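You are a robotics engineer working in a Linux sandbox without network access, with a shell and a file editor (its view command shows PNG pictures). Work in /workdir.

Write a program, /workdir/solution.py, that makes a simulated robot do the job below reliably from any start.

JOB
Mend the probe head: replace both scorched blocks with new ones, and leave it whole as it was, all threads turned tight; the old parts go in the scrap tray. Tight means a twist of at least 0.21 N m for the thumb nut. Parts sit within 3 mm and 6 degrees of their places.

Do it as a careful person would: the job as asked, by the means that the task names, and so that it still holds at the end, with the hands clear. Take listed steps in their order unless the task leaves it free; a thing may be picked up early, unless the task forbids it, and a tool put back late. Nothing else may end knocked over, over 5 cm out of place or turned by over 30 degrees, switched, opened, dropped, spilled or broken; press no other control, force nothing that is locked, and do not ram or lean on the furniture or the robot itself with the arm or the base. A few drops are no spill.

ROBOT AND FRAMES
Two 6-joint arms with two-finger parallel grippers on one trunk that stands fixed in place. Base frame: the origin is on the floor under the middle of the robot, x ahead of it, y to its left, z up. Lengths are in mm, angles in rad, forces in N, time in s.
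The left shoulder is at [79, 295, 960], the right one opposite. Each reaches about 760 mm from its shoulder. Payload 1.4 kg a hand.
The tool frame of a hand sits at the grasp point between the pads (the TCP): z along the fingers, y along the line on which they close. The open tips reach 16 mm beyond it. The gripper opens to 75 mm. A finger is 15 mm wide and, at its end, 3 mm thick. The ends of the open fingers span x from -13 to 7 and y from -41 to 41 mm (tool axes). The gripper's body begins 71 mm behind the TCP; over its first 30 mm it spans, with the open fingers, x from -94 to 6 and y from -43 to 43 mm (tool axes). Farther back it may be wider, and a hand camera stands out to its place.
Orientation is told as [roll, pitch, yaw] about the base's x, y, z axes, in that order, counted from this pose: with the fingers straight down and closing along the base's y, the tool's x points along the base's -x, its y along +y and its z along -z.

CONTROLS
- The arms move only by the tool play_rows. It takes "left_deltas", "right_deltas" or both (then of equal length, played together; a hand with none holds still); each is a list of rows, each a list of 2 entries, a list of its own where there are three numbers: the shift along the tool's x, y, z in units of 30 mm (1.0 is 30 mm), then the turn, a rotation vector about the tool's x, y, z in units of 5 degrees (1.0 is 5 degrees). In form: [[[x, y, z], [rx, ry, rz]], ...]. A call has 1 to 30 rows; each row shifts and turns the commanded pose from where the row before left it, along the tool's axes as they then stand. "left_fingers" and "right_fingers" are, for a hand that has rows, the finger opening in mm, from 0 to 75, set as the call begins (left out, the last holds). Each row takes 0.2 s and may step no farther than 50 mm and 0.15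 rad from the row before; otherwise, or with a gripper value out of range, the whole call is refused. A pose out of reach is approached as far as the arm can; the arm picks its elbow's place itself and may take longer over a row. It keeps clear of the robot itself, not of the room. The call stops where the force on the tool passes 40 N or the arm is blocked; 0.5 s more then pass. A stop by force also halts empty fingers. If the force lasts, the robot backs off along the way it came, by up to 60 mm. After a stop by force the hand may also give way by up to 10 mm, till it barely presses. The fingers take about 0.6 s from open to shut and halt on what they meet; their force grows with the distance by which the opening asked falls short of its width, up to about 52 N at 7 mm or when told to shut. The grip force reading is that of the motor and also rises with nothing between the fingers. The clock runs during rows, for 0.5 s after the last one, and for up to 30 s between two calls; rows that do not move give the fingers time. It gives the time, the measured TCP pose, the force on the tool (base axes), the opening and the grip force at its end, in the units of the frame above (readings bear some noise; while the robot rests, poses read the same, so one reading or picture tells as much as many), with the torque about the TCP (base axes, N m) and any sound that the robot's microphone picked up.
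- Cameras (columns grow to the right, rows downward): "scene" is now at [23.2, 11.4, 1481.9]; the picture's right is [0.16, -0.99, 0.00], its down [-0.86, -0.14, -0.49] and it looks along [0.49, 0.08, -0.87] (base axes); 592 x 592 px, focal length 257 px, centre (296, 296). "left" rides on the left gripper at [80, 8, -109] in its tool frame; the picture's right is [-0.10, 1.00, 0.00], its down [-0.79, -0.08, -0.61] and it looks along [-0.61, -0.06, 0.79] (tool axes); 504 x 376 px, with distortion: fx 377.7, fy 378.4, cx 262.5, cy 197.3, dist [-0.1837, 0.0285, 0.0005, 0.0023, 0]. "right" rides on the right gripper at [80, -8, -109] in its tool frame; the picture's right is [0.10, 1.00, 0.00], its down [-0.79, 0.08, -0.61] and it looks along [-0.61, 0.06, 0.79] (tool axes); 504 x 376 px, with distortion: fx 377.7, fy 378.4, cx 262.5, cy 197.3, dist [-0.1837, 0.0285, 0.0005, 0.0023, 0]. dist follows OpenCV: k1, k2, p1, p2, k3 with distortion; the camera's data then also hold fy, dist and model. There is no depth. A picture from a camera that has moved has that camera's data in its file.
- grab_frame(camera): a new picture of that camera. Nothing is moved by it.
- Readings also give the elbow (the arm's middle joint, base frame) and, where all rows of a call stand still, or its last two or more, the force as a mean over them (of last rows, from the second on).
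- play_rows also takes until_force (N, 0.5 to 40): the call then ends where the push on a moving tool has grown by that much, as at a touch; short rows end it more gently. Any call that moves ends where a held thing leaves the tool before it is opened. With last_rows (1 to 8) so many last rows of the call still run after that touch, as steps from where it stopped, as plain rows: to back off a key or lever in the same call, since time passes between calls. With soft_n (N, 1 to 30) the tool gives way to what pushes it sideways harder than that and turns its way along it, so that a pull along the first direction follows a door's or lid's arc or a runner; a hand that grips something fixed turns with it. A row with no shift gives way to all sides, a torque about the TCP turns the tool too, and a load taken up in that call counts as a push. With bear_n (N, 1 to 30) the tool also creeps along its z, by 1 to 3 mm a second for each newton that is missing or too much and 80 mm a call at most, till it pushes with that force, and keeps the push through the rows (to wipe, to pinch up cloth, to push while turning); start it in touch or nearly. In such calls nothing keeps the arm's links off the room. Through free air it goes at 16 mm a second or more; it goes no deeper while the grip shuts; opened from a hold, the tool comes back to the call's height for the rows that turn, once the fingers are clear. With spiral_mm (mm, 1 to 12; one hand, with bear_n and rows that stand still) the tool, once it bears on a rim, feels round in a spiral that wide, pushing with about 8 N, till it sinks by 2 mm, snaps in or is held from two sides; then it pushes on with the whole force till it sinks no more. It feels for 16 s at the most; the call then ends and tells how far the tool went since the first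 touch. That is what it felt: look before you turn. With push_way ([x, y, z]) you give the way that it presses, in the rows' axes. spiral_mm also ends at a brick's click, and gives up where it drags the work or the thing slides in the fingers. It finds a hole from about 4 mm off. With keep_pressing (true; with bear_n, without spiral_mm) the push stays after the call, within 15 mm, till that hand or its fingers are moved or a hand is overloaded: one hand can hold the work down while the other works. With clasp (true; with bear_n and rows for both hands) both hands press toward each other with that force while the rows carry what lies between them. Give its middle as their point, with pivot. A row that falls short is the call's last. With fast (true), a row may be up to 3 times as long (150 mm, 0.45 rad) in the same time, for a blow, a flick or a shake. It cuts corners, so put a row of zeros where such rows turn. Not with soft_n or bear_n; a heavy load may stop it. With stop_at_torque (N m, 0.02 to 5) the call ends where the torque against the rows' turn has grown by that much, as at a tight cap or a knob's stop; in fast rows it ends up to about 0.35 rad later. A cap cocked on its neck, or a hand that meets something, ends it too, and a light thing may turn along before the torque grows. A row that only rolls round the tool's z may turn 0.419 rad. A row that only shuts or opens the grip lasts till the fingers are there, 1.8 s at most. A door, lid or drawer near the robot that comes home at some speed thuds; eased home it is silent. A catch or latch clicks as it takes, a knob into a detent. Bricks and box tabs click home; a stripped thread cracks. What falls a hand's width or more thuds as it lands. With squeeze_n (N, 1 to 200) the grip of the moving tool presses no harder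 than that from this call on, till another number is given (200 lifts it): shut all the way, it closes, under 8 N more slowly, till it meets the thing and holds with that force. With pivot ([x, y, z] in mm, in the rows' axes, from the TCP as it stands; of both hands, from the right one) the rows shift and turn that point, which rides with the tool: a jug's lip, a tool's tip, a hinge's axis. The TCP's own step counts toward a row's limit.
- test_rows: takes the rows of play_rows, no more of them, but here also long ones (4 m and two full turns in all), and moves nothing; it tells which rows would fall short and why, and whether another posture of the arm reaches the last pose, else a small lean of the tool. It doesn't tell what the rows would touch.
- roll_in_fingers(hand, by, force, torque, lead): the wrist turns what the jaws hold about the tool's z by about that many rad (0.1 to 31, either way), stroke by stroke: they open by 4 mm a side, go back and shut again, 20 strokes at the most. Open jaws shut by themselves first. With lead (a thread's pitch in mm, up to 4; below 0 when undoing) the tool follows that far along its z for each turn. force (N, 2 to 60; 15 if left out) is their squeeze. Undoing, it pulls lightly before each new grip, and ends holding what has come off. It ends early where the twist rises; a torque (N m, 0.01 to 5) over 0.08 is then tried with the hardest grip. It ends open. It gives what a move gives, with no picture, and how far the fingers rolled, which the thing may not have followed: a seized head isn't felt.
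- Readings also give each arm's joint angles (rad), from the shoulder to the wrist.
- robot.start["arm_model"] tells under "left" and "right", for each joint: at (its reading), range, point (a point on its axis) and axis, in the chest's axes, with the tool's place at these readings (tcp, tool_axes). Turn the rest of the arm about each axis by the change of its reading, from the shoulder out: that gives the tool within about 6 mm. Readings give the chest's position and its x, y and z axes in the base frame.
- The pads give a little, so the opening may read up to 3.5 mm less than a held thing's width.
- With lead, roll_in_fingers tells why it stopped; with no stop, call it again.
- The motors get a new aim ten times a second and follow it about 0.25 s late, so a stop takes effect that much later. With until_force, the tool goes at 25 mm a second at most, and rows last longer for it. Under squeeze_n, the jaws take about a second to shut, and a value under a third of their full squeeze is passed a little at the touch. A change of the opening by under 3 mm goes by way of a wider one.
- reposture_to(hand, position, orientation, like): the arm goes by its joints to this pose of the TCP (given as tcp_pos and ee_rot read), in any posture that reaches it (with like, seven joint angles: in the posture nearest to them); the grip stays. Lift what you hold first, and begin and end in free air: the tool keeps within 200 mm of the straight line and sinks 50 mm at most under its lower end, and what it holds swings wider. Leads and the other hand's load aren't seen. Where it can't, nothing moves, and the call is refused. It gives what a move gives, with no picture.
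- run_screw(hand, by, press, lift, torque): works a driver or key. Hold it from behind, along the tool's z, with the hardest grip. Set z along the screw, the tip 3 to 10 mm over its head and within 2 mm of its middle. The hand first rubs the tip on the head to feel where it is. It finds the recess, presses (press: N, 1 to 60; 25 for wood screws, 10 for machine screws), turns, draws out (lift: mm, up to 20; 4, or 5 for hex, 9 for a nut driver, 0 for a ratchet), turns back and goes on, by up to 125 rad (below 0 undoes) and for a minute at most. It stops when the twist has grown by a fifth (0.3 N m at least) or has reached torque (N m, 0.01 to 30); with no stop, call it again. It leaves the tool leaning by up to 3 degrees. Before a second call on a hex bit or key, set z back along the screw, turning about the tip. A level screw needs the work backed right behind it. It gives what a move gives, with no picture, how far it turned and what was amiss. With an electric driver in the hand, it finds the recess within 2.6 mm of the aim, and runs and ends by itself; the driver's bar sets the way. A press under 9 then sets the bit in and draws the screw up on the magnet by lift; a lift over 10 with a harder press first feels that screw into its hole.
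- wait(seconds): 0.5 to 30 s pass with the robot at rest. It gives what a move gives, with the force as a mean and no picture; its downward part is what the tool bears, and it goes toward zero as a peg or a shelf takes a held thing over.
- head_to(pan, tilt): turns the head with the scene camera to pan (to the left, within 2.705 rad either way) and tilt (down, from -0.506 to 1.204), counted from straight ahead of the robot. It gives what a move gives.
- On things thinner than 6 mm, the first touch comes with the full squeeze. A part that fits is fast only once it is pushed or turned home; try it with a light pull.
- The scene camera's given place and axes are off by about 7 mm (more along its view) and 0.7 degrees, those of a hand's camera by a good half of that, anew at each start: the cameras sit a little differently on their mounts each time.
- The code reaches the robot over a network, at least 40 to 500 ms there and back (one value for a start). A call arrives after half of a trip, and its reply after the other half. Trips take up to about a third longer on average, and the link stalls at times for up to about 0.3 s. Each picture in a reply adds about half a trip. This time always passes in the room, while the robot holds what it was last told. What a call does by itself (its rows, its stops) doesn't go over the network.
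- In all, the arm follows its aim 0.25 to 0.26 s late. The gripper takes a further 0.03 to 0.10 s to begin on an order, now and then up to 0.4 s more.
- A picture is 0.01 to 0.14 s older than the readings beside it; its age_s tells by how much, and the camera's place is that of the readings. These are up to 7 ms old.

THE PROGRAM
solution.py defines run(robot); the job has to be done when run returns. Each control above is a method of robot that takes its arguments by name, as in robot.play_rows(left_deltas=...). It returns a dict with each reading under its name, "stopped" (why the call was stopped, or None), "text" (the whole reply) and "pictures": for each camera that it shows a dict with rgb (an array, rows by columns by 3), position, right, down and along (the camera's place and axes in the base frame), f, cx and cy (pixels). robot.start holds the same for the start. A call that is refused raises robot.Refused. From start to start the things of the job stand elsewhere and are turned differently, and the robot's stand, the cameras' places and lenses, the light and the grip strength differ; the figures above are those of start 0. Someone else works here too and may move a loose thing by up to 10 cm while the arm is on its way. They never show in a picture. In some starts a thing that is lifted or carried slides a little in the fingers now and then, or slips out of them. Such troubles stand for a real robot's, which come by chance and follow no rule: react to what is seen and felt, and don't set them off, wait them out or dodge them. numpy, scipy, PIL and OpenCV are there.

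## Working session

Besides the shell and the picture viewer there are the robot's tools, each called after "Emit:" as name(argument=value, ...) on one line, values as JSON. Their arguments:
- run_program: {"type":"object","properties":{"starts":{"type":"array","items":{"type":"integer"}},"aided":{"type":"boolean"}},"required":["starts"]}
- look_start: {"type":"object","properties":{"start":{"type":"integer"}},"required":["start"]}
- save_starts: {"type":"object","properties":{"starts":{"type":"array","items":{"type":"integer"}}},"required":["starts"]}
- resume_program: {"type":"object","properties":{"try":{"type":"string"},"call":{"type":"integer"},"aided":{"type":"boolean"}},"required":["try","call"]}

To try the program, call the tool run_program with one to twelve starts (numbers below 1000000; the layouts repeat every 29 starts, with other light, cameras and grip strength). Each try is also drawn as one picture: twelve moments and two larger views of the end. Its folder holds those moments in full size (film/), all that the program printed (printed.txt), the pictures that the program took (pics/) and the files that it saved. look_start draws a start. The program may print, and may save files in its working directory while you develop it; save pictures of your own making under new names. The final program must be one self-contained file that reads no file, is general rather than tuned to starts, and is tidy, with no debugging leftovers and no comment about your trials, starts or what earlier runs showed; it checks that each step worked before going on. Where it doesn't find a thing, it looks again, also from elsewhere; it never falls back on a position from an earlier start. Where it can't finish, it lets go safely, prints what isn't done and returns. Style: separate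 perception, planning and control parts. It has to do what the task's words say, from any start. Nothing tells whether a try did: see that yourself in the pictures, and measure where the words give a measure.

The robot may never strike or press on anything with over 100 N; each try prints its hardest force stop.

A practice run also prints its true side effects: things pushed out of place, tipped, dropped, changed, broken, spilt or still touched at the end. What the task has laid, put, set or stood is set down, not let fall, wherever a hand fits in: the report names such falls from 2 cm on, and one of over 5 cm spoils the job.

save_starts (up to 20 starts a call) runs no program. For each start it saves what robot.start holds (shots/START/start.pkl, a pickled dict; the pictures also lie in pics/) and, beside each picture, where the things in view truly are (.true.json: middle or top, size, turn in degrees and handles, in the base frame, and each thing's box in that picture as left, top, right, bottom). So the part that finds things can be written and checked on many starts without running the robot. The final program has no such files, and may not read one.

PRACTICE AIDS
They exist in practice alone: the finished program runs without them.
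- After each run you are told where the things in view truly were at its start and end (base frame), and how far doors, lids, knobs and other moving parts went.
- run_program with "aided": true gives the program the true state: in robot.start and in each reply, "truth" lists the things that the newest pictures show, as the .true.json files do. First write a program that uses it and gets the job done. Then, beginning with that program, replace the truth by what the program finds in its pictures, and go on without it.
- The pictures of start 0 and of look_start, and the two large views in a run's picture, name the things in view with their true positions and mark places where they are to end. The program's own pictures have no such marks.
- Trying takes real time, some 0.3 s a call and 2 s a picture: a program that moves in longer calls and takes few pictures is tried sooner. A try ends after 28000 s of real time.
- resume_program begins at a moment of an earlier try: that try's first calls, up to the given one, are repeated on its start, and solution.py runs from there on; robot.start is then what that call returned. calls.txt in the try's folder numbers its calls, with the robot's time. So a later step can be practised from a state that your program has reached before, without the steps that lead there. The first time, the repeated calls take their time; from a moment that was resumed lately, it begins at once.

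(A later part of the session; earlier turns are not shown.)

```bash
cd /workdir && wc -l src/*.py dev/*.py && cat src/a_geometry.py src/b_vision.py
```

```text
   120 src/a_geometry.py
   303 src/b_vision.py
   164 src/c_models.py
   285 src/d_finding.py
   143 src/e_kinematics.py
   252 src/f_planning.py
   148 src/g_grasps.py
   174 src/h_arm.py
   214 src/i_looking.py
   224 src/j_handling.py
   156 src/k_nuts.py
   154 src/l_job.py
    31 dev/a_tmp.py
    16 dev/b_tmp.py
    41 dev/ba.py
     9 dev/build.py
    27 dev/dl.py
    19 dev/lagj.py
    22 dev/lagk.py
    32 dev/lagm.py
    12 dev/layouts.py
     9 dev/lg.py
   139 dev/mock.py
    15 dev/mont.py
    40 dev/plan1.py
    12 dev/rec.py
    20 dev/t1.py
    11 dev/t10.py
    12 dev/t11.py
    28 dev/t12.py
    14 dev/t13.py
    18 dev/t14.py
     4 dev/t15.py
     7 dev/t2.py
    26 dev/t3.py
    19 dev/t4.py
    65 dev/t5.py
    27 dev/t6.py
    27 dev/t7.py
    24 dev/t8.py
    13 dev/t9.py
    75 dev/tail.py
    19 dev/truths.py
    28 dev/vw.py
    42 dev/wrap.py
    34 dev/x1.py
    82 dev/xlib.py
  3356 total
import itertools
import math
from collections import Counter
from functools import partial

import cv2
import numpy as np
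from scipy.spatial.transform import Rotation

# =============================================================================
# Geometry. Lengths are in mm, poses are 4 x 4 matrices.
# =============================================================================

UP = np.array([0.0, 0.0, 1.0])
FINGERS_DOWN = np.diag([-1.0, 1.0, -1.0])
DEG = math.pi / 180


def pose(position=(0, 0, 0), axes=None):
    matrix = np.eye(4)
    matrix[:3, 3] = position
    if axes is not None:
        matrix[:3, :3] = axes
    return matrix


def poses(positions, axes):
    """An array of poses from arrays of positions and of axes."""
    positions, axes = np.asarray(positions, float), np.asarray(axes, float)
    matrices = np.tile(np.eye(4), np.broadcast_shapes(positions.shape[:-1], axes.shape[:-2]) + (1, 1))
    matrices[..., :3, 3], matrices[..., :3, :3] = positions, axes
    return matrices


def rotate(axes, vectors):
    return (axes @ np.asarray(vectors, float)[..., None])[..., 0]


def spins(axis, angles):
    """Turn matrices about one axis, for an array of angles."""
    cross = np.cross(np.eye(3), axis)
    angles = np.asarray(angles)[..., None, None]
    return np.eye(3) + np.sin(angles) * cross + (1 - np.cos(angles)) * (cross @ cross)


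def planar(positions, yaws):
    return poses(positions, spins(UP, yaws))


def inverse(matrices):
    axes = np.swapaxes(matrices[..., :3, :3], -1, -2)
    return poses(-rotate(axes, matrices[..., :3, 3]), axes)


def apply(matrix, points):
    return np.asarray(points, float) @ matrix[:3, :3].T + matrix[:3, 3]


def turn(vector):
    return Rotation.from_rotvec(np.array(vector, float)).as_matrix()


def turn_vector(axes):
    return Rotation.from_matrix(axes[:3, :3]).as_rotvec()


def upright(position, yaw=0.0):
    return pose(position, turn(UP * yaw))


def yaw_of(matrix):
    return math.atan2(matrix[1, 0], matrix[0, 0])


def lean_of(matrix):
    return math.acos(min(1.0, max(-1.0, matrix[2, 2])))


def wrap(angle, period=2 * math.pi):
    return (angle + period / 2) % period - period / 2


def shifted(matrices, shift):
    return poses(matrices[..., :3, 3] + shift, matrices[..., :3, :3])


def unit(vectors):
    return vectors / np.maximum(np.linalg.norm(vectors, axis=-1, keepdims=True), 1e-9)


def corrected(tools, errors):
    """Poses moved by errors (shift, turn about the pose's own origin) given in the base's axes."""
    tools = np.array(tools)
    tools[..., :3, 3] += errors[..., :3]
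    spin = Rotation.from_rotvec(errors[..., 3:].reshape(-1, 3)).as_matrix().reshape(tools[..., :3, :3].shape)
    tools[..., :3, :3] = spin @ tools[..., :3, :3]
    return tools


def difference(target, start):
    """The error (shift, turn) that takes one pose to another."""
    return np.r_[target[:3, 3] - start[:3, 3], turn_vector(target[:3, :3] @ start[:3, :3].T)]


def twist_pose(twist):
    """The small motion given by a shift and a turn about the origin."""
    spin = turn(twist[3:])
    return pose(turn(twist[3:] / 2) @ twist[:3], spin)


def freedom(frame, shifts, turns):
    """Twists (6 x n) along and about the axes of a frame, one standard deviation each."""
    shifts, turns = np.broadcast_to(shifts, 3), np.broadcast_to(turns, 3)
    columns = []
    for axis, shift, angle in zip(frame[:3, :3].T, shifts, turns):
        if shift:
            columns.append(np.r_[axis, 0, 0, 0] * shift)
        if angle:
            columns.append(np.r_[np.cross(frame[:3, 3], axis), axis] * angle)
    return np.array(columns).T
# =============================================================================
# Perception, part 1: pictures, and fitting the edges of a known shape to them
# =============================================================================

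# Colours as (log red/green, log blue/green), with the cast taken out: the middle and the spread.
COLOURS = {
    "orange": ((0.52, -1.05), (0.22, 0.50)),
    "brass": ((0.28, -1.20), (0.22, 0.55)),
    "beige": ((0.04, -0.27), (0.11, 0.15)),
    "grey": ((0.00, 0.00), (0.13, 0.14)),
    "brown": ((0.17, -0.27), (0.14, 0.24)),
    "blue": ((-0.70, 0.48), (0.42, 0.135)),
    "bench": ((-0.37, 0.19), (0.21, 0.11)),
    "green": ((-0.95, -0.60), (0.45, 0.27)),
    "red": ((1.30, -0.08), (0.50, 0.35)),
    "dark": ((0.02, -0.03), (0.22, 0.20)),
}


class Picture:
    """One camera picture with its lens and its colour maps."""

    def __init__(self, data, balance=((0.0, 0.0), 70.0)):
        self.rgb = np.asarray(data["rgb"], np.float32)
        self.height, self.width = self.rgb.shape[:2]
        self.focal = np.array([data["f"], data.get("fy", data["f"])], float)
        self.centre = np.array([data["cx"], data["cy"]], float)
        self.dist = np.array(data.get("dist", np.zeros(5)), float)
        axes = np.column_stack([data["right"], data["down"], data["along"]])
        self.given_pose = pose(data["position"], Rotation.from_matrix(axes).as_matrix())
        self.smooth = cv2.GaussianBlur(self.rgb, (0, 0), 0.7)
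        logs = np.log(self.smooth + 4.0)
        self.chroma = np.dstack([logs[..., 0] - logs[..., 1], logs[..., 2] - logs[..., 1]])
        self.balance = self.bench_balance() or balance
        self.chroma -= np.float32(self.balance[0])
        self.hidden = np.zeros((self.height, self.width), bool)
        self.maps = {}

    def bench_balance(self):
        """The picture's colour cast and the brightness of the bench; None if it shows too little of that."""
        colours, middle = self.chroma[::3, ::3].reshape(-1, 2), COLOURS["bench"][0]
        for window in (0.24, 0.18, 0.12):
            near = np.linalg.norm(colours - middle, axis=1) < window
            if near.mean() < 0.06:
                return None
            middle = np.median(colours[near], axis=0)
        return middle - COLOURS["bench"][0], float(np.median(self.smooth[::3, ::3].mean(axis=2).ravel()[near]))

    def colour(self, name):
        """How well each pixel matches a colour, from 0 to 1."""
        if name not in self.maps:
            middle, spread = COLOURS[name]
            far = (((self.chroma - np.float32(middle)) / np.float32(spread)) ** 2).sum(axis=2)
            if name in ("dark", "brown"):
                far = far + (self.smooth.mean(axis=2) / (65 if name == "dark" else 1.15 * self.balance[1])) ** 4
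            self.maps[name] = 1 / (1 + (far / 2) ** 2)
        return self.maps[name]

    def project(self, points):
        """Pixels of points given in the camera's frame."""
        flat = points[..., :2] / np.maximum(points[..., 2:], 1.0)
        flat = flat * np.minimum(1, 1.3 / np.maximum(np.linalg.norm(flat, axis=-1, keepdims=True), 1e-9)) \
            if self.dist.any() else flat
        x, y = flat[..., 0], flat[..., 1]
        k1, k2, p1, p2, k3 = self.dist
        r2 = x * x + y * y
        radial = 1 + r2 * (k1 + r2 * (k2 + r2 * k3))
        bent = np.stack([x * radial + 2 * p1 * x * y + p2 * (r2 + 2 * x * x),
                         y * radial + 2 * p2 * x * y + p1 * (r2 + 2 * y * y)], axis=-1)
        return bent * self.focal + self.centre

    def rays(self, pixels):
        """Directions in the camera's frame that the pixels look along."""
        matrix = np.array([[self.focal[0], 0, self.centre[0]], [0, self.focal[1], self.centre[1]], [0, 0, 1]])
        flat = cv2.undistortPointsIter(np.asarray(pixels, float).reshape(-1, 1, 2), matrix, self.dist, None, None,
                                       (cv2.TERM_CRITERIA_COUNT, 15, 0)).reshape(-1, 2)
        return np.column_stack([flat, np.ones(len(flat))])

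    def shows(self, pixels, border=3):
        """Which pixels lie in the picture and clear of the fingers."""
        x, y = np.rint(pixels[..., 0]).astype(int), np.rint(pixels[..., 1]).astype(int)
        inside = (x >= border) & (y >= border) & (x < self.width - border) & (y < self.height - border)
        return inside & ~self.hidden[np.clip(y, 0, self.height - 1), np.clip(x, 0, self.width - 1)]

    def motion(self, points, twists):
        """Pixel shifts (n x 2 x k) of the points under each of the twists."""
        moves = twists[:3].T[None] + np.cross(twists[3:].T[None], points[:, None])
        return (self.project(points[:, None] + 0.01 * moves) - self.project(points)[:, None]).transpose(0, 2, 1) * 100


def sample(image, pixels):
    pixels = np.asarray(pixels, np.float32)
    grid = pixels.reshape(len(pixels), -1, 2)
    values = cv2.remap(image, grid[..., 0], grid[..., 1], cv2.INTER_LINEAR, borderMode=cv2.BORDER_REPLICATE)
    return values.reshape(pixels.shape[:-1] + image.shape[2:])


class Shape:
    """Points on the edges of a rigid thing, and the convex solids that it is made of.

    Each point has the edge's direction, the normals of the two faces that meet there, the ways into
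    those faces, and the thing's colour.
    """

    FIELDS = ("points", "along", "normals", "inward", "colours", "alone")

    def __init__(self):
        self.points, self.along = np.zeros((0, 3)), np.zeros((0, 3))
        self.normals, self.inward = np.zeros((0, 2, 3)), np.zeros((0, 2, 3))
        self.colours, self.alone = np.zeros(0, object), np.zeros(0, bool)
        self.solids = []

    def edge(self, start, end, normals, inward, colour, alone, step):
        start, end = np.array(start, float), np.array(end, float)
        count = max(1, round(np.linalg.norm(end - start) / step))
        part = Shape()
        part.points = start + np.outer((np.arange(count) + 0.5) / count, end - start)
        part.along = np.tile(unit(end - start), (count, 1))
        part.normals, part.inward = np.tile(normals, (count, 1, 1)), np.tile(inward, (count, 1, 1))
        part.colours, part.alone = np.full(count, colour, object), np.full(count, alone)
        return self.add(part)

    def prism(self, outline, low, high, colour, edges="top bottom sides", hole=False, alone=True, step=3.0,
              corner=0.0):
        """An upright prism over a counter-clockwise outline. Alone: its surroundings have another colour."""
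        outline = np.column_stack([outline, np.zeros(len(outline))])
        ways = unit(np.roll(outline, -1, axis=0) - outline)
        outward = np.cross(ways, UP) * (-1 if hole else 1)
        for i, (a, b) in enumerate(zip(outline, np.roll(outline, -1, axis=0))):
            a_in, b_in, out = a + ways[i] * corner, b - ways[i] * corner, outward[i]
            second = np.zeros(3) if hole else out
            if "top" in edges:
                self.edge(a_in + UP * high, b_in + UP * high, [UP, second], [-out, -UP], colour, alone, step)
            if "bottom" in edges:
                self.edge(a_in + UP * low, b_in + UP * low, [-UP, second], [-out, UP], colour, alone, step)
            if "sides" in edges:
                self.edge(a + UP * (low + 1), a + UP * (high - 1), [outward[i - 1], out], [-ways[i - 1], ways[i]],
                          colour, alone, step)
        if not hole:
            normals = np.vstack([outward, UP, -UP])
            self.solids.append((normals, np.r_[(outward * outline).sum(axis=1), high, -low]))
        return self

    def box(self, length, width, low, high, x=0.0, y=0.0):
        """A solid with no edges to look for."""
        return self.prism(rectangle(length, width, x, y), low, high, None, "")

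    def add(self, other, place=None, only_hiding=False):
        place = np.eye(4) if place is None else place
        axes = place[:3, :3].T
        if not only_hiding:
            moved = (apply(place, other.points), other.along @ axes, other.normals @ axes, other.inward @ axes,
                     other.colours, other.alone)
            for field, values in zip(self.FIELDS, moved):
                setattr(self, field, np.concatenate([getattr(self, field), values]))
        self.solids += [(n @ axes, d + n @ axes @ place[:3, 3]) for n, d in other.solids]
        return self

    def hides(self, eye, points, skin=0.4):
        """Which points a solid hides from the eye."""
        hidden = np.zeros(len(points), bool)
        for normals, offsets in self.solids:
            room = offsets - skin - normals @ eye
            rate = (points - eye) @ normals.T
            with np.errstate(divide="ignore", invalid="ignore"):
                cross = room / rate
            enter = np.where(rate < 0, cross, 0).max(axis=1)
            leave = np.where(rate >= 0, cross, 1).min(axis=1)
            hidden |= np.maximum(enter, 0) < np.minimum(leave, 1)
        return hidden


def rectangle(length, width, x=0.0, y=0.0):
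    return np.array([[-1, -1], [1, -1], [1, 1], [-1, 1]]) * [length / 2, width / 2] + [x, y]


def circle(radius, x=0.0, y=0.0, sides=20):
    angles = np.arange(sides) * 2 * math.pi / sides
    return np.column_stack([np.cos(angles), np.sin(angles)]) * radius + [x, y]


def ring(length, width, height=0.0, step=10.0):
    """Points round a rectangle."""
    corners = rectangle(length, width)
    sides = [np.linspace(a, b, max(2, round(np.linalg.norm(b - a) / step)), endpoint=False)
             for a, b in zip(corners, np.roll(corners, -1, axis=0))]
    return np.column_stack([np.vstack(sides), np.full(sum(map(len, sides)), height)])


class Outline:
    """The edge points of a shape that a picture should show, for one pose in the camera's frame."""

    def __init__(self, picture, shape, place, border=3):
        eye = inverse(place)[:3, 3]
        facing = np.einsum("nfk,nk->nf", shape.normals, unit(eye - shape.points))
        front = facing > 0.12
        points = apply(place, shape.points)
        pixels = picture.project(points)
        keep = front.any(axis=1) & (points[:, 2] > 25) & (picture.shows(pixels, border) if border else True)
        index = np.flatnonzero(keep)
        index = index[~shape.hides(eye, shape.points[index])]
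        self.index, self.points, self.pixels = index, points[index], pixels[index]
        self.crease = front[index].all(axis=1)
        self.colours, self.alone = shape.colours[index], shape.alone[index] & ~self.crease
        self.along = unit(picture.project(apply(place, shape.points[index] + shape.along[index])) - self.pixels)
        across = self.along[:, ::-1] * [1, -1]
        inward = shape.inward[index, facing[index].argmax(axis=1)]
        inner = picture.project(apply(place, shape.points[index] + inward)) - self.pixels
        self.across = across * np.where((across * inner).sum(axis=1) > 0, -1, 1)[:, None]

    def __len__(self):
        return len(self.index)

    def edges_near(self, picture, reach, count=3):
        """Offsets along each outward normal of the likeliest picture edges, and their strengths."""
        steps = np.arange(-reach - 3, reach + 4, dtype=np.float32)
        lines = self.pixels[:, None] + steps[None, :, None] * self.across[:, None]
        profile = sum(sample(picture.smooth, lines + side * self.along[:, None]) for side in (-1.2, 0, 1.2)) / 3
        match = np.zeros(lines.shape[:2], np.float32)
        for name in set(self.colours):
            chosen = self.colours == name
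            match[chosen] = sample(picture.colour(name), lines[chosen])
        slope = np.linalg.norm(profile[:, 2:] - profile[:, :-2], axis=2)
        contrast = slope[:, 2:-2] / (profile[:, 3:-3].mean(axis=2) + 25)
        inner, outer = np.maximum(match[:, :-6], match[:, 1:-5]), match[:, 6:]
        fits = inner * np.where(self.crease[:, None], outer, np.where(self.alone[:, None], 1 - 0.8 * outer, 1))
        before, here, after = slope[:, 1:-3], slope[:, 2:-2], slope[:, 3:-1]
        peak = (here >= before) & (here > after) & picture.shows(lines[:, 3:-3], 2)
        strength = peak * fits * contrast ** 2 / (contrast ** 2 + 0.12 ** 2)
        offsets = steps[3:-3] + 0.5 * (before - after) / np.minimum(before - 2 * here + after, -1e-6)
        best = np.argsort(-strength, axis=1)[:, :count]
        strength = np.take_along_axis(strength, best, 1)
        return np.where(strength > 0, np.take_along_axis(offsets, best, 1), 0), strength


class Fit:
    """A shape's pose in the camera's frame, with the measures of how far it can be trusted."""

    def __init__(self, place, support, count, information):
        self.place, self.support, self.count, self.information = place, support, count, information
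        self.rise = 0.0


def search_shape(picture, shape, place, twists, rounds=4, tries=1200):
    """Finds a shape roughly, by drawing poses and keeping those whose outline sits on its colours."""
    random = np.random.default_rng(0)
    spread = np.eye(twists.shape[1])
    total = np.zeros(twists.shape[1])
    start = place
    for _ in range(rounds):
        outline = Outline(picture, shape, place, border=0)
        chosen = np.flatnonzero(outline.alone & (np.abs(outline.pixels - picture.centre) < picture.width * 0.6).all(1))
        if len(chosen) < 8:
            break
        chosen = random.permutation(chosen)[:220]
        motion = picture.motion(outline.points[chosen], twists)
        draws = random.normal(size=(tries, len(total))) @ spread.T
        draws[0] = 0
        moves = np.einsum("nak,tk->nta", motion, draws)
        gap = float(np.clip(0.22 * np.sqrt((moves ** 2).mean()), 1.5, 6))
        pixels = outline.pixels[chosen, None] + moves
        step = gap * outline.across[chosen, None]
        score = np.zeros(pixels.shape[:2])
        for name in set(outline.colours[chosen]):
            rows = outline.colours[chosen] == name
            blurred = cv2.GaussianBlur(picture.colour(name), (0, 0), gap * 0.6)
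            score[rows] = sample(blurred, pixels[rows] - step[rows]) - sample(blurred, pixels[rows] + step[rows])
        score = np.where(picture.shows(pixels), score, 0.1).mean(axis=0) - 0.003 * ((draws + total) ** 2).sum(axis=1)
        elite = draws[np.argsort(-score)[:tries // 40]]
        middle = elite[:tries // 150].mean(axis=0)
        total = total + middle
        spread = np.linalg.cholesky(1.3 * np.cov(elite.T).reshape(len(total), -1) + 0.03 * spread @ spread.T)
        place = twist_pose(twists @ total) @ start
    return place


def fit_shape(picture, shape, guess, twists, start=None, reaches=(12, 6, 4)):
    """Draws a shape's edges onto those of the picture. The twists tell how far the guess may be off."""
    size = twists.shape[1]
    values = np.zeros(size)
    if start is not None:
        change = start @ inverse(guess)
        spin = turn_vector(change)
        values = np.linalg.lstsq(twists, np.r_[turn(-spin / 2) @ change[:3, 3], spin], rcond=None)[0]
    result = Fit(guess, 0.0, 0, np.eye(size))
    for reach in reaches:
        outline = Outline(picture, shape, twist_pose(twists @ values) @ guess)
        if len(outline) < 6:
            return Fit(guess, 0.0, 0, np.eye(size))
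        offsets, strength = outline.edges_near(picture, reach)
        slopes = np.einsum("na,nak->nk", outline.across, picture.motion(outline.points, twists))
        change = np.zeros(size)
        for window in np.geomspace(reach / 2, max(0.8, reach / 6), 6):
            misses = offsets - (slopes @ change)[:, None]
            weights = strength * np.exp(-0.5 * (misses / window) ** 2)
            weights /= weights.sum(axis=1, keepdims=True) + 0.12
            trust = 1 / (1.5 + 0.5 * window ** 2)
            information = trust * (slopes.T * weights.sum(axis=1)) @ slopes + np.eye(size)
            change = np.linalg.solve(information, trust * slopes.T @ (weights * offsets).sum(axis=1) - values)
        values = values + change
        found = weights.sum(axis=1)
        result = Fit(twist_pose(twists @ values) @ guess, float(found.mean()), float(found.sum()), information)
    return result
```

```bash
cd /workdir && cat src/c_models.py
```

```text
# =============================================================================
# Perception, part 2: the shapes of the parts and of the fingers
# The head's frame: x along the row of sockets, y away from its label, z up from the bench.
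# Each loose part has its origin in the middle of its underside.
# =============================================================================

BENCH_Z = 720.0
BASE_SIZE, BASE_TOP = (236.0, 100.0), 15.0
PLATE_SIZE, PLATE_SEAT = (224.0, 52.0, 8.0), 33.0
NUT_RADIUS, NUT_HUB, NUT_HEIGHT, NUT_SEAT = 14.66, 5.5, 17.0, 41.0
STUD_X, STUD_TOP = (-94.0, 94.0), 53.0
PITCH, THREAD_TOP = 1.25, 49.3
SOCKET_X = (-57.0, -19.0, 19.0, 57.0)
BLOCK_BODY, BLOCK_FOOT, BLOCK_PINS = (29.6, 23.6, 15.2), (22.0, 14.0, 7.0), (21.0, 9.0)
BLOCK_HEIGHT, BLOCK_SEAT = 38.0, 8.0
TRAY_SIZES, TRAY_FLOOR, TRAY_WALL = {"red": (110.0, 150.0, 30.0), "green": (100.0, 150.0, 16.0)}, 4.0, 5.0
LEAFLET_WIDTH, LEAFLET_FRONT, LEAFLET_TOP, LEAFLET_BACK = 420.0, (-96.0, 0.0), (38.0, 265.0), (96.0, 0.0)
FULL_OPENING = 75.0
PAD = np.array([-1.0, 0.0, 10.5])

# The outlines of the right hand's fingers as its camera sees them, when shut; the left hand is their mirror image.
FINGER_OUTLINES = (
    (-1, [[-43.6, -1.4, -26.0], [-8.8, 0.3, 14.2], [3.9, -0.1, 18.4], [5.6, -2.5, 17.7], [5.5, -7.6, -10.3],
          [5.5, -22.3, -45.8], [4.1, -24.4, -49.6], [3.5, -24.8, -63.8]],
     [[5.0, -26.0, -100.0], [5.0, 38.0, -100.0], [5.0, 38.0, -59.0], [5.0, -1.0, -59.0]]),
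    (1, [[-49.5, 2.2, -32.4], [-7.1, -0.1, 15.2], [5.5, 0.3, 17.5], [4.9, 3.6, 17.8], [6.0, 7.4, -10.2],
         [6.2, 24.9, -52.5], [4.8, 26.3, -57.4]],
     [[-60.0, 27.0, -70.0], [-70.0, 1.0, -60.0]]),
)


def base_shape():
    shape = Shape().prism(rectangle(*BASE_SIZE), 6, BASE_TOP, "beige", "top", corner=4)
    shape.prism(rectangle(236, 115, 0, -7.5), 0, 5.7, "grey", "top", corner=2, step=4)
    return shape.prism(rectangle(280, 24), 0, 3, "grey", "top", corner=1)


def plate_shape():
    shape = Shape().prism(rectangle(*PLATE_SIZE[:2]), 0, PLATE_SIZE[2], "orange", "top bottom", corner=4)
    for x in SOCKET_X:
        shape.prism(rectangle(25.6, 13.6, x), 0, PLATE_SIZE[2], "orange", "top", hole=True, corner=2)
    return shape


def stud_shape():
    shape = Shape().prism(circle(4.0, sides=8), PLATE_SEAT, STUD_TOP, None, "")
    return shape.prism(circle(9.5, sides=8), BASE_TOP, PLATE_SEAT, None, "")


def socket_shape():
    return Shape().prism(rectangle(22.8, 14.8), BLOCK_SEAT, BASE_TOP, "beige", "top", hole=True, alone=False, corner=1)


def nut_shape():
    shape = Shape().prism(circle(NUT_RADIUS, sides=24), NUT_HUB, NUT_HEIGHT, "brass", "top bottom", alone=False)
    shape.prism(circle(9.0, sides=16), 0, NUT_HUB, "brass", "bottom", alone=False)
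    return shape.prism(circle(4.3, sides=12), 0, NUT_HEIGHT, "brass", "top bottom", hole=True, alone=False)


def block_shape(colour):
    low, high = BLOCK_FOOT[2], BLOCK_FOOT[2] + BLOCK_BODY[2]
    shape = Shape().prism(rectangle(*BLOCK_BODY[:2]), low, high, colour, corner=1.5, step=2)
    return shape.box(*BLOCK_FOOT[:2], 0, low).box(*BLOCK_PINS, high, BLOCK_HEIGHT)


def tray_shape(colour):
    length, width, height = TRAY_SIZES[colour]
    shape = Shape().prism(rectangle(length, width), 0, height, colour, "top bottom", corner=8, step=5)
    shape.solids = []
    for way in (-1, 1):
        shape.box(length, TRAY_WALL, 0, height, y=way * (width - TRAY_WALL) / 2)
        shape.box(TRAY_WALL, width, 0, height, x=way * (length - TRAY_WALL) / 2)
    return shape.box(length, width, 0, TRAY_FLOOR)


def leaflet_shape():
    """The standing leaflet: the edges of its face, and a solid round the face and its prop."""
    low, high, back = (np.r_[0, corner] for corner in (LEAFLET_FRONT, LEAFLET_TOP, LEAFLET_BACK))
    half, rise = np.array([LEAFLET_WIDTH / 2, 0, 0]), unit(high - low)
    face, rear = np.cross([1, 0, 0], rise), np.cross([1, 0, 0], unit(back - high))
    shape = Shape()
    corners = [low - half, low + half, high + half, high - half]
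    for start, end in zip(corners, corners[1:] + corners[:1]):
        shape.edge(start, end, [face, np.zeros(3)], [np.cross(face, unit(end - start)), UP], "grey", False, 12)
    normals = np.array([face, rear, UP, [1, 0, 0], [-1, 0, 0], [0, -1, 0]])
    shape.solids = [(normals, np.array([face @ low + 0.2, rear @ back, high[2], half[0], half[0], -low[1]]))]
    return shape


class Form:
    """A kind of loose part: its shape and colour, and the box of its body by which it is gripped.

    Its ends are the rectangles (length, width, height) of what stands out below and above the body, and its falls
    the turns (degrees) after which it lies still too. On the way down to its seat it begins to enter at the height rim.
    """

    def __init__(self, shape, colour, size, bottom, ends, falls, tip_heights, grip_axes, rim):
        self.shape, self.colour, self.size = shape, colour, np.array(size)
        self.middle, self.round = UP * (bottom + size[2] / 2), size[0] == size[1]
        self.tip_heights, self.grip_axes, self.rim = tip_heights, grip_axes, rim
        self.corners = np.vstack([ring(*size[:2], bottom + up, 16) for up in (0, size[2])]
                                 + [ring(*end, 12) for end in ends])
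        self.rests = [self.resting(turn(np.array(fall) * DEG)) for fall in ((0, 0, 0), *falls)]

    def resting(self, axes):
        """The pose with these axes that rests on the level z = 0, with the body's middle over the origin."""
        return pose(-(axes @ self.middle) * [1, 1, 0] - UP * (self.corners @ axes[2]).min(), axes)


BASE, STUD, SOCKET, LEAFLET = base_shape(), stud_shape(), socket_shape(), leaflet_shape()
TRAYS = {colour: tray_shape(colour) for colour in TRAY_SIZES}
FORMS = {
    "nut": Form(nut_shape(), "brass", (28.5, 28.5, NUT_HEIGHT - NUT_HUB), NUT_HUB, ends=[(18, 18, 0)],
                falls=[(0, 45, 0), (0, 90, 0), (0, 180, 0)], tip_heights=(0.0, 3.5, 8.0), grip_axes=(1,),
                rim=STUD_TOP - THREAD_TOP),
    "plate": Form(plate_shape(), "orange", PLATE_SIZE, 0, ends=[], falls=[], tip_heights=(1.3, 3.0), grip_axes=(1,),
                  rim=STUD_TOP - PLATE_SEAT),
    **{kind: Form(block_shape(colour), colour, BLOCK_BODY, BLOCK_FOOT[2],
                  ends=[(*BLOCK_FOOT[:2], 0), (*BLOCK_PINS, BLOCK_HEIGHT)],
                  falls=[(55, 0, 0), (0, 61, 0), (90, 0, 0), (0, 90, 0)], tip_heights=(4.0, 7.0), grip_axes=(1, 0),
                  rim=BASE_TOP - BLOCK_SEAT) for kind, colour in (("old", "brown"), ("new", "blue"))},
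}


def finger_polygons(side, opening):
    """For each finger, in the tool's frame: the corners of its clear outline and those of its root."""
    mirror = [1, 1 if side == "right" else -1, 1]
    return [[(np.array(corners) + [0, way * opening / 2, 0]) * mirror for corners in parts]
            for way, *parts in FINGER_OUTLINES]


def finger_shape(side, opening):
    shape = Shape()
    for corners, _ in finger_polygons(side, opening):
        middle = corners.mean(axis=0)
        for start, end in zip(corners, corners[1:]):
            shape.edge(start, end, [[0.6, 0, -0.8], [0, 0, 0]], [unit(middle - (start + end) / 2), UP], "dark", True,
                       2.5)
    return shape


def hide_fingers(picture, side, opening, tool_in_camera):
    mask = np.zeros((picture.height, picture.width), np.uint8)
    for corners, root in finger_polygons(side, opening):
        ring = np.vstack([corners, root, corners[:1]])
        dense = np.concatenate([np.linspace(a, b, 6) for a, b in zip(ring, ring[1:])])
        cv2.fillPoly(mask, [np.rint(picture.project(apply(tool_in_camera, dense))).astype(np.int32)], 1)
    rail = picture.project(apply(tool_in_camera, [[0, 0, -70]]))[0, 1]
    mask[int(rail):] = 1
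    picture.hidden = cv2.dilate(mask, np.ones((5, 5), np.uint8)) > 0


def find_tool(picture, side, opening, guess):
    """The tool's pose in the frame of its own camera, from the fingers' outlines."""
    shape = finger_shape(side, opening)
    twists = freedom(np.eye(4), (2.5, 2.5, 5), 0.3 * DEG)
    best = None
    for depth in (0, -8, 8, -15, 15):
        rough = search_shape(picture, shape, shifted(guess, UP * depth), twists)
        fit = fit_shape(picture, shape, guess, twists, rough)
        best = fit if best is None or fit.support > best.support else best
        if best.support > 0.72:
            break
    return best
```

```bash
cd /workdir && cat src/d_finding.py
```

```text
# =============================================================================
# Perception, part 3: finding things in a picture whose camera pose is known
# =============================================================================

FLOORS = (0.0, TRAY_FLOOR, PLATE_SIZE[2], BASE_TOP, NUT_SEAT)
TIPPED = 25 * DEG


class View:
    """A picture and the poses of its camera and hand in the base frame. Fixed: the head in it gave those poses."""

    def __init__(self, picture, camera, tool=None, fixed=False):
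        self.picture, self.camera, self.tool, self.fixed = picture, camera, tool, fixed

    def pixels(self, points):
        """Where points appear, and whether the picture shows them."""
        local = apply(inverse(self.camera), points)
        pixels = self.picture.project(local)
        return pixels, self.picture.shows(pixels) & (local[..., 2] > 25)

    def on_level(self, pixels, height):
        """The points at this height above the bench that the pixels show."""
        rays = self.picture.rays(pixels) @ self.camera[:3, :3].T
        return self.camera[:3, 3] + rays * ((BENCH_Z + height - self.camera[2, 3]) / np.minimum(rays[:, 2:], -0.05))

    def match(self, colour, points):
        """How well the picture matches a colour at the points; not a number where it doesn't show them."""
        if not np.size(points):
            return np.full(1, np.nan)
        pixels, shown = self.pixels(np.reshape(points, (-1, 3)))
        values = np.concatenate([sample(self.picture.colour(colour), pixels[first:first + 30000])
                                 for first in range(0, len(pixels), 30000)])
        return np.where(shown, values, np.nan).reshape(np.shape(points)[:-1])

    def share(self, colour, points):
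        """The share of the shown points that have the colour, and the share of the points that are shown."""
        values = self.match(colour, points)
        shown = np.isfinite(values)
        return (values[shown] > 0.4).sum() / max(1, shown.sum()), shown.mean()

    def patches(self, colour, heights):
        """The patches of a colour, each laid on the levels at these heights."""
        match = self.picture.colour(colour)
        mask = (match > 0.5) & ~self.picture.hidden
        if colour == "brass":
            mask &= match > self.picture.colour("orange")
        contours = cv2.findContours(mask.astype(np.uint8), cv2.RETR_EXTERNAL, cv2.CHAIN_APPROX_NONE)[0]
        return [[Patch(self.on_level(contour[:, 0], height)) for height in heights]
                for contour in sorted(contours, key=cv2.contourArea, reverse=True)[:25] if len(contour) >= 8]

    def fit(self, shape, guess, shifts, turns, search=True):
        """Fits a shape near a guess; shifts and turns tell how far off that may be, in the base's axes."""
        to_camera = inverse(self.camera)
        twists = freedom(to_camera @ pose(guess[:3, 3]), shifts, turns)
        return self.fit_within(shape, guess, twists, search)

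    def fit_within(self, shape, guess, twists, search=True):
        local = inverse(self.camera) @ guess
        best = fit_shape(self.picture, shape, local, twists)
        if search:
            rough = search_shape(self.picture, shape, local, twists)
            best = best_fit([best, fit_shape(self.picture, shape, local, twists, rough)])
        best.place = self.camera @ best.place
        return best


class Patch:
    """The hull of a patch of colour, with the pose on the bench, the length and the width of its smallest rectangle."""

    def __init__(self, points):
        self.hull = cv2.convexHull(points[:, :2].astype(np.float32))[:, 0]
        middle, sides, angle = cv2.minAreaRect(self.hull)
        self.place = upright([*middle, BENCH_Z], angle * DEG + (0 if sides[0] > sides[1] else math.pi / 2))
        self.length, self.width = max(sides), min(sides)

    def covers(self, size):
        """Poses of a rectangle of this size that covers the patch and lies along one of its longest sides."""
        corners = cv2.approxPolyDP(self.hull, 5, True)[:, 0]
        yaws = []
        for side in sorted(np.roll(corners, -1, axis=0) - corners, key=np.linalg.norm, reverse=True)[:3]:
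            yaw = math.atan2(side[1], side[0])
            if all(abs(wrap(yaw - other, math.pi / 2)) > 8 * DEG for other in yaws):
                yaws += [yaw, yaw + math.pi / 2]
        for yaw in yaws:
            frame = upright([0, 0, BENCH_Z], yaw)
            flat = self.hull @ frame[:2, :2]
            slack = (np.array(size) - np.ptp(flat, axis=0)) / 2
            if slack.min() > -12:
                for ways in {(a * (slack[0] > 5), b * (slack[1] > 5)) for a in (-1, 1) for b in (-1, 1)}:
                    yield frame @ pose([*(flat.max(axis=0) + flat.min(axis=0)) / 2 + slack * ways, 0])


def on_bench(place):
    return upright([*place[:2, 3], BENCH_Z], yaw_of(place))


def best_fit(fits):
    return max(filter(None, fits), key=lambda fit: fit.support, default=None)


def find_head(view):
    """The head's pose from its guard plate, or None. Its label faces the robot."""
    shape = base_shape().add(plate_shape(), pose(UP * PLATE_SEAT))
    best, best_score = None, 0.3
    for patch, in view.patches("orange", [PLATE_SEAT + 6]):
        if not (170 < patch.length < 270 and 35 < patch.width < 85):
            continue
        guess = patch.place
        if guess[:3, 1] @ guess[:3, 3] < 0:
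            guess = guess @ upright([0, 0, 0], math.pi)
        fit = view.fit(shape, guess, (5, 5, 0), (0, 0, 1.5 * DEG))
        score = min(fit.support + 0.2, view.share("bench", apply(fit.place, ring(300, 170)))[0])
        if score > best_score:
            best, best_score = fit.place, score
    return best


def fit_tray(view, colour, guess):
    """Fits a tray near a guess; None if it isn't there."""
    length, width, height = TRAY_SIZES[colour]
    inside = np.vstack([ring(length - 16, width - 16, height / 2), ring(length - 50, width - 50, height / 2)])
    fit = view.fit(TRAYS[colour], guess, (5, 5, 1), (0, 0, 4 * DEG))
    fit.support = 0.7 * fit.support + 0.3 * view.share(colour, apply(fit.place, inside))[0]
    return fit if fit.support > 0.55 and fit.count > 20 else None


def find_tray(view, colour, near):
    """The best fit of a tray within reach of a point, or None. Part of the tray may be hidden."""
    *size, height = TRAY_SIZES[colour]
    fits = [fit_tray(view, colour, guess) for patch, in view.patches(colour, [height * 0.8])
            if patch.length > 70 and patch.width > 40 and np.linalg.norm(patch.place[:2, 3] - near[:2]) < 450
            for guess in patch.covers(size)]
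    return best_fit(fits)


def find_leaflet(view, head):
    """The pose of the leaflet behind the head, or None: pale inside, with the bench along its lower edges."""
    shape = leaflet_shape()
    low = shape.points[:, 2] < 130
    points, inward = shape.points[low][::2], shape.inward[low, 0][::2]
    x, y, yaw = (grid.ravel() for grid in np.meshgrid(np.arange(-360, 361, 12), np.arange(130, 420, 9),
                                                      np.arange(-40, 41, 3) * DEG))
    places = head @ planar(np.column_stack([x, y, 0 * x]), yaw)
    scores = np.zeros(len(places))
    for way in (1, -1):
        probes = rotate(places[:, None, :3, :3], points + way * 9 * inward) + places[:, None, :3, 3]
        scores -= way * np.nan_to_num(view.match("bench", probes), nan=0.5).mean(axis=1)
    fits = [view.fit(shape, places[index], (8, 8, 4), (0.7 * DEG, 0.7 * DEG, 2 * DEG), search=False)
            for index in np.argsort(-scores)[:12]]
    best = best_fit(fits)
    return on_bench(best.place) if best.support > 0.45 else None


class BenchMap:
    """Where the bench was seen to be bare."""

    CELL = 4.0

    def __init__(self):
        self.corner = np.array([100.0, -800.0])
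        x, y = np.meshgrid(np.arange(200), np.arange(400), indexing="ij")
        self.cells = np.dstack([x * self.CELL + self.corner[0], y * self.CELL + self.corner[1], 0 * x + BENCH_Z])
        self.bare = np.zeros(x.shape, bool)
        self.distance = np.zeros(x.shape, np.float32)

    def add(self, view):
        self.bare |= np.nan_to_num(view.match("bench", self.cells)) > 0.3
        smooth = cv2.medianBlur(np.pad(self.bare, 1).astype(np.uint8), 3)
        self.distance = cv2.distanceTransform(smooth, cv2.DIST_L2, 5)[1:-1, 1:-1] * self.CELL

    def room(self, points):
        """How far each point is from anything that isn't bare bench."""
        index = np.rint((np.asarray(points)[..., :2] - self.corner) / self.CELL).astype(int)
        index = np.clip(index, 0, np.array(self.bare.shape) - 1)
        return self.distance[index[..., 0], index[..., 1]]


def face_points(form, place):
    """Points at which a picture should show a part's own colour: round its top, or inside it if it has tipped."""
    if lean_of(place) > TIPPED:
        return apply(place, form.middle + np.array(list(itertools.product((-0.3, 0, 0.3), repeat=3))) * form.size)
    top = form.middle[2] + form.size[2] / 2
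    if form.round:
        return apply(place, np.column_stack([circle(0.35 * form.size[0]), np.full(20, top)]))
    return apply(place, ring(form.size[0] - 5, form.size[1] - 5, top, 5))


def face_share(view, form, place, others):
    """The share of a part's face that has the form's colour, and the share of it that the picture shows."""
    points = face_points(form, place)
    open_points = points[~others.hides(view.camera[:3, 3], points)]
    coloured, shown = view.share(form.colour, open_points)
    return coloured, shown * len(open_points) / len(points)


def fit_resting(view, form, guess, others, shift=4.0, yaw=6 * DEG, height=None):
    """Fits a part that rests near a guess, among other solids; None if it isn't there."""
    shape = Shape().add(form.shape).add(others, inverse(guess), only_hiding=True)
    fit = view.fit(shape, guess, (shift, shift, height or (1.2 if view.fixed else 3.0)),
                   (0.3 * DEG, 0.3 * DEG, 0 if form.round and abs(guess[2, 2]) > 0.9 else yaw))
    coloured, shown = face_share(view, form, fit.place, others)
    fit.rise = fit.place[2, 3] - guess[2, 3]
    fit.place = poses(fit.place[:3, 3] - UP * fit.rise, spins(UP, difference(fit.place, guess)[5]) @ guess[:3, :3])
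    return fit if fit.support > 0.45 and fit.count > 10 and coloured > 0.5 and shown > 0.3 else None


def fit_tipped(view, form, spot, others):
    """The best fit of a part that has tipped over at a spot, or None. A block's pins tell its top from its foot."""
    fits = []
    for rest in form.rests[1:]:
        for yaw in np.arange(0, 360 if rest[2, 2] > -0.9 else 1, 30) * DEG:
            fit = fit_resting(view, form, upright(spot, yaw + math.atan2(spot[1], spot[0])) @ rest, others, yaw=10 * DEG)
            if fit and not form.round:
                pins = ring(*BLOCK_PINS, BLOCK_HEIGHT - 7, 1.5)
                top, foot = (view.share("brass", apply(fit.place, each))[0] for each in (pins, 2 * form.middle - pins))
                fit.support += 0.3 * (top - foot)
            fits.append(fit)
    return best_fit(fits)


def fit_perched(view, form, guess, others):
    """Fits a flat part that may lie on top of other things, or None."""
    place = view.fit(form.shape, guess, (8, 8, 10), 5 * DEG).place
    flat = place[2, 3] < BENCH_Z + 5 and lean_of(place) < 2.5 * DEG
    return fit_resting(view, form, on_bench(place) if flat else place, others)


def find_resting(view, form, floor_at, others, tipped=False):
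    """Every part of this form that the picture shows at rest. floor_at tells the height that a place has."""
    found, (length, width, _) = [], form.size
    for patches in view.patches(form.colour, np.array(FLOORS) + form.middle[2] + 3):
        fits = []
        for floor, patch in zip(FLOORS, patches):
            spot = patch.place[:3, 3] + UP * floor
            if not (0.6 * length < patch.length < 1.25 * length + 35 and 0.45 * width < patch.width < 1.25 * width + 25):
                continue
            if length > 2 * width:
                fits.append(fit_perched(view, form, upright(spot, yaw_of(patch.place)), others))
            elif abs(floor_at(spot) - floor) < 2 and not others.hides(view.camera[:3, 3], spot[None] + form.middle)[0]:
                fits += [fit_resting(view, form, upright(spot, yaw_of(patch.place) + angle), others, yaw=10 * DEG)
                         for angle in np.arange(0, 1 if form.round else 180, 30) * DEG]
                fallen = fit_tipped(view, form, spot, others) if tipped else None
                if fallen:
                    fallen.support -= 0.04
                    fits.append(fallen)
        fit = best_fit(fits)
        if fit and all(np.linalg.norm(fit.place[:3, 3] - other.place[:3, 3]) > 15 for other in found):
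            found.append(fit)
    return found


def fit_held(view, form, hold):
    """Fits a part between the fingers, where it can only slide and swing.

    Gives its pose in the tool's frame (None if it isn't seen), and whether it has clearly slid away from the hold.
    """
    pads = inverse(view.camera) @ view.tool @ pose(PAD)
    near, far = (view.fit_within(form.shape, view.tool @ hold,
                                 freedom(pads, (slide, 0.5, slide), np.array([0.8, swing, 0.8]) * DEG))
                 for slide, swing in ((2.2, 1.0), (5.0, 10.0)))
    fit = far if far.support > near.support + 0.08 else near
    seen = fit.support > 0.45 and fit.count > 8
    return inverse(view.tool) @ fit.place if seen else None, seen and fit is far


def nut_rise(view, seat, expected):
    """How far above its seat a nut is on its stud, or None if it isn't there."""
    form = FORMS["nut"]
    fit = view.fit(form.shape, shifted(seat, UP * expected), (0.5, 0.5, 3), 0.2 * DEG)
    there = fit.support > 0.4 and view.share("brass", face_points(form, fit.place))[0] > 0.5
    return max(0.0, fit.place[2, 3] - seat[2, 3]) if there else None


def is_bare(view, points, others):
    """Whether the bench is bare at the points, as far as the view shows them."""
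    bare, shown = view.share("bench", points[~others.hides(view.camera[:3, 3], points, -2)])
    return bare >= 0.7 or shown < 0.2


def kind_of_block(view, seat, others):
    """Whether a block in the head is a sound blue one or a scorched one; None if the view doesn't tell."""
    (blue, shown), (brown, _) = (face_share(view, FORMS[kind], seat, others) for kind in ("new", "old"))
    if shown > 0.5 and max(blue, brown) > 0.4 and min(blue, brown) < 0.25:
        return "new" if blue > brown else "old"
    return None
```

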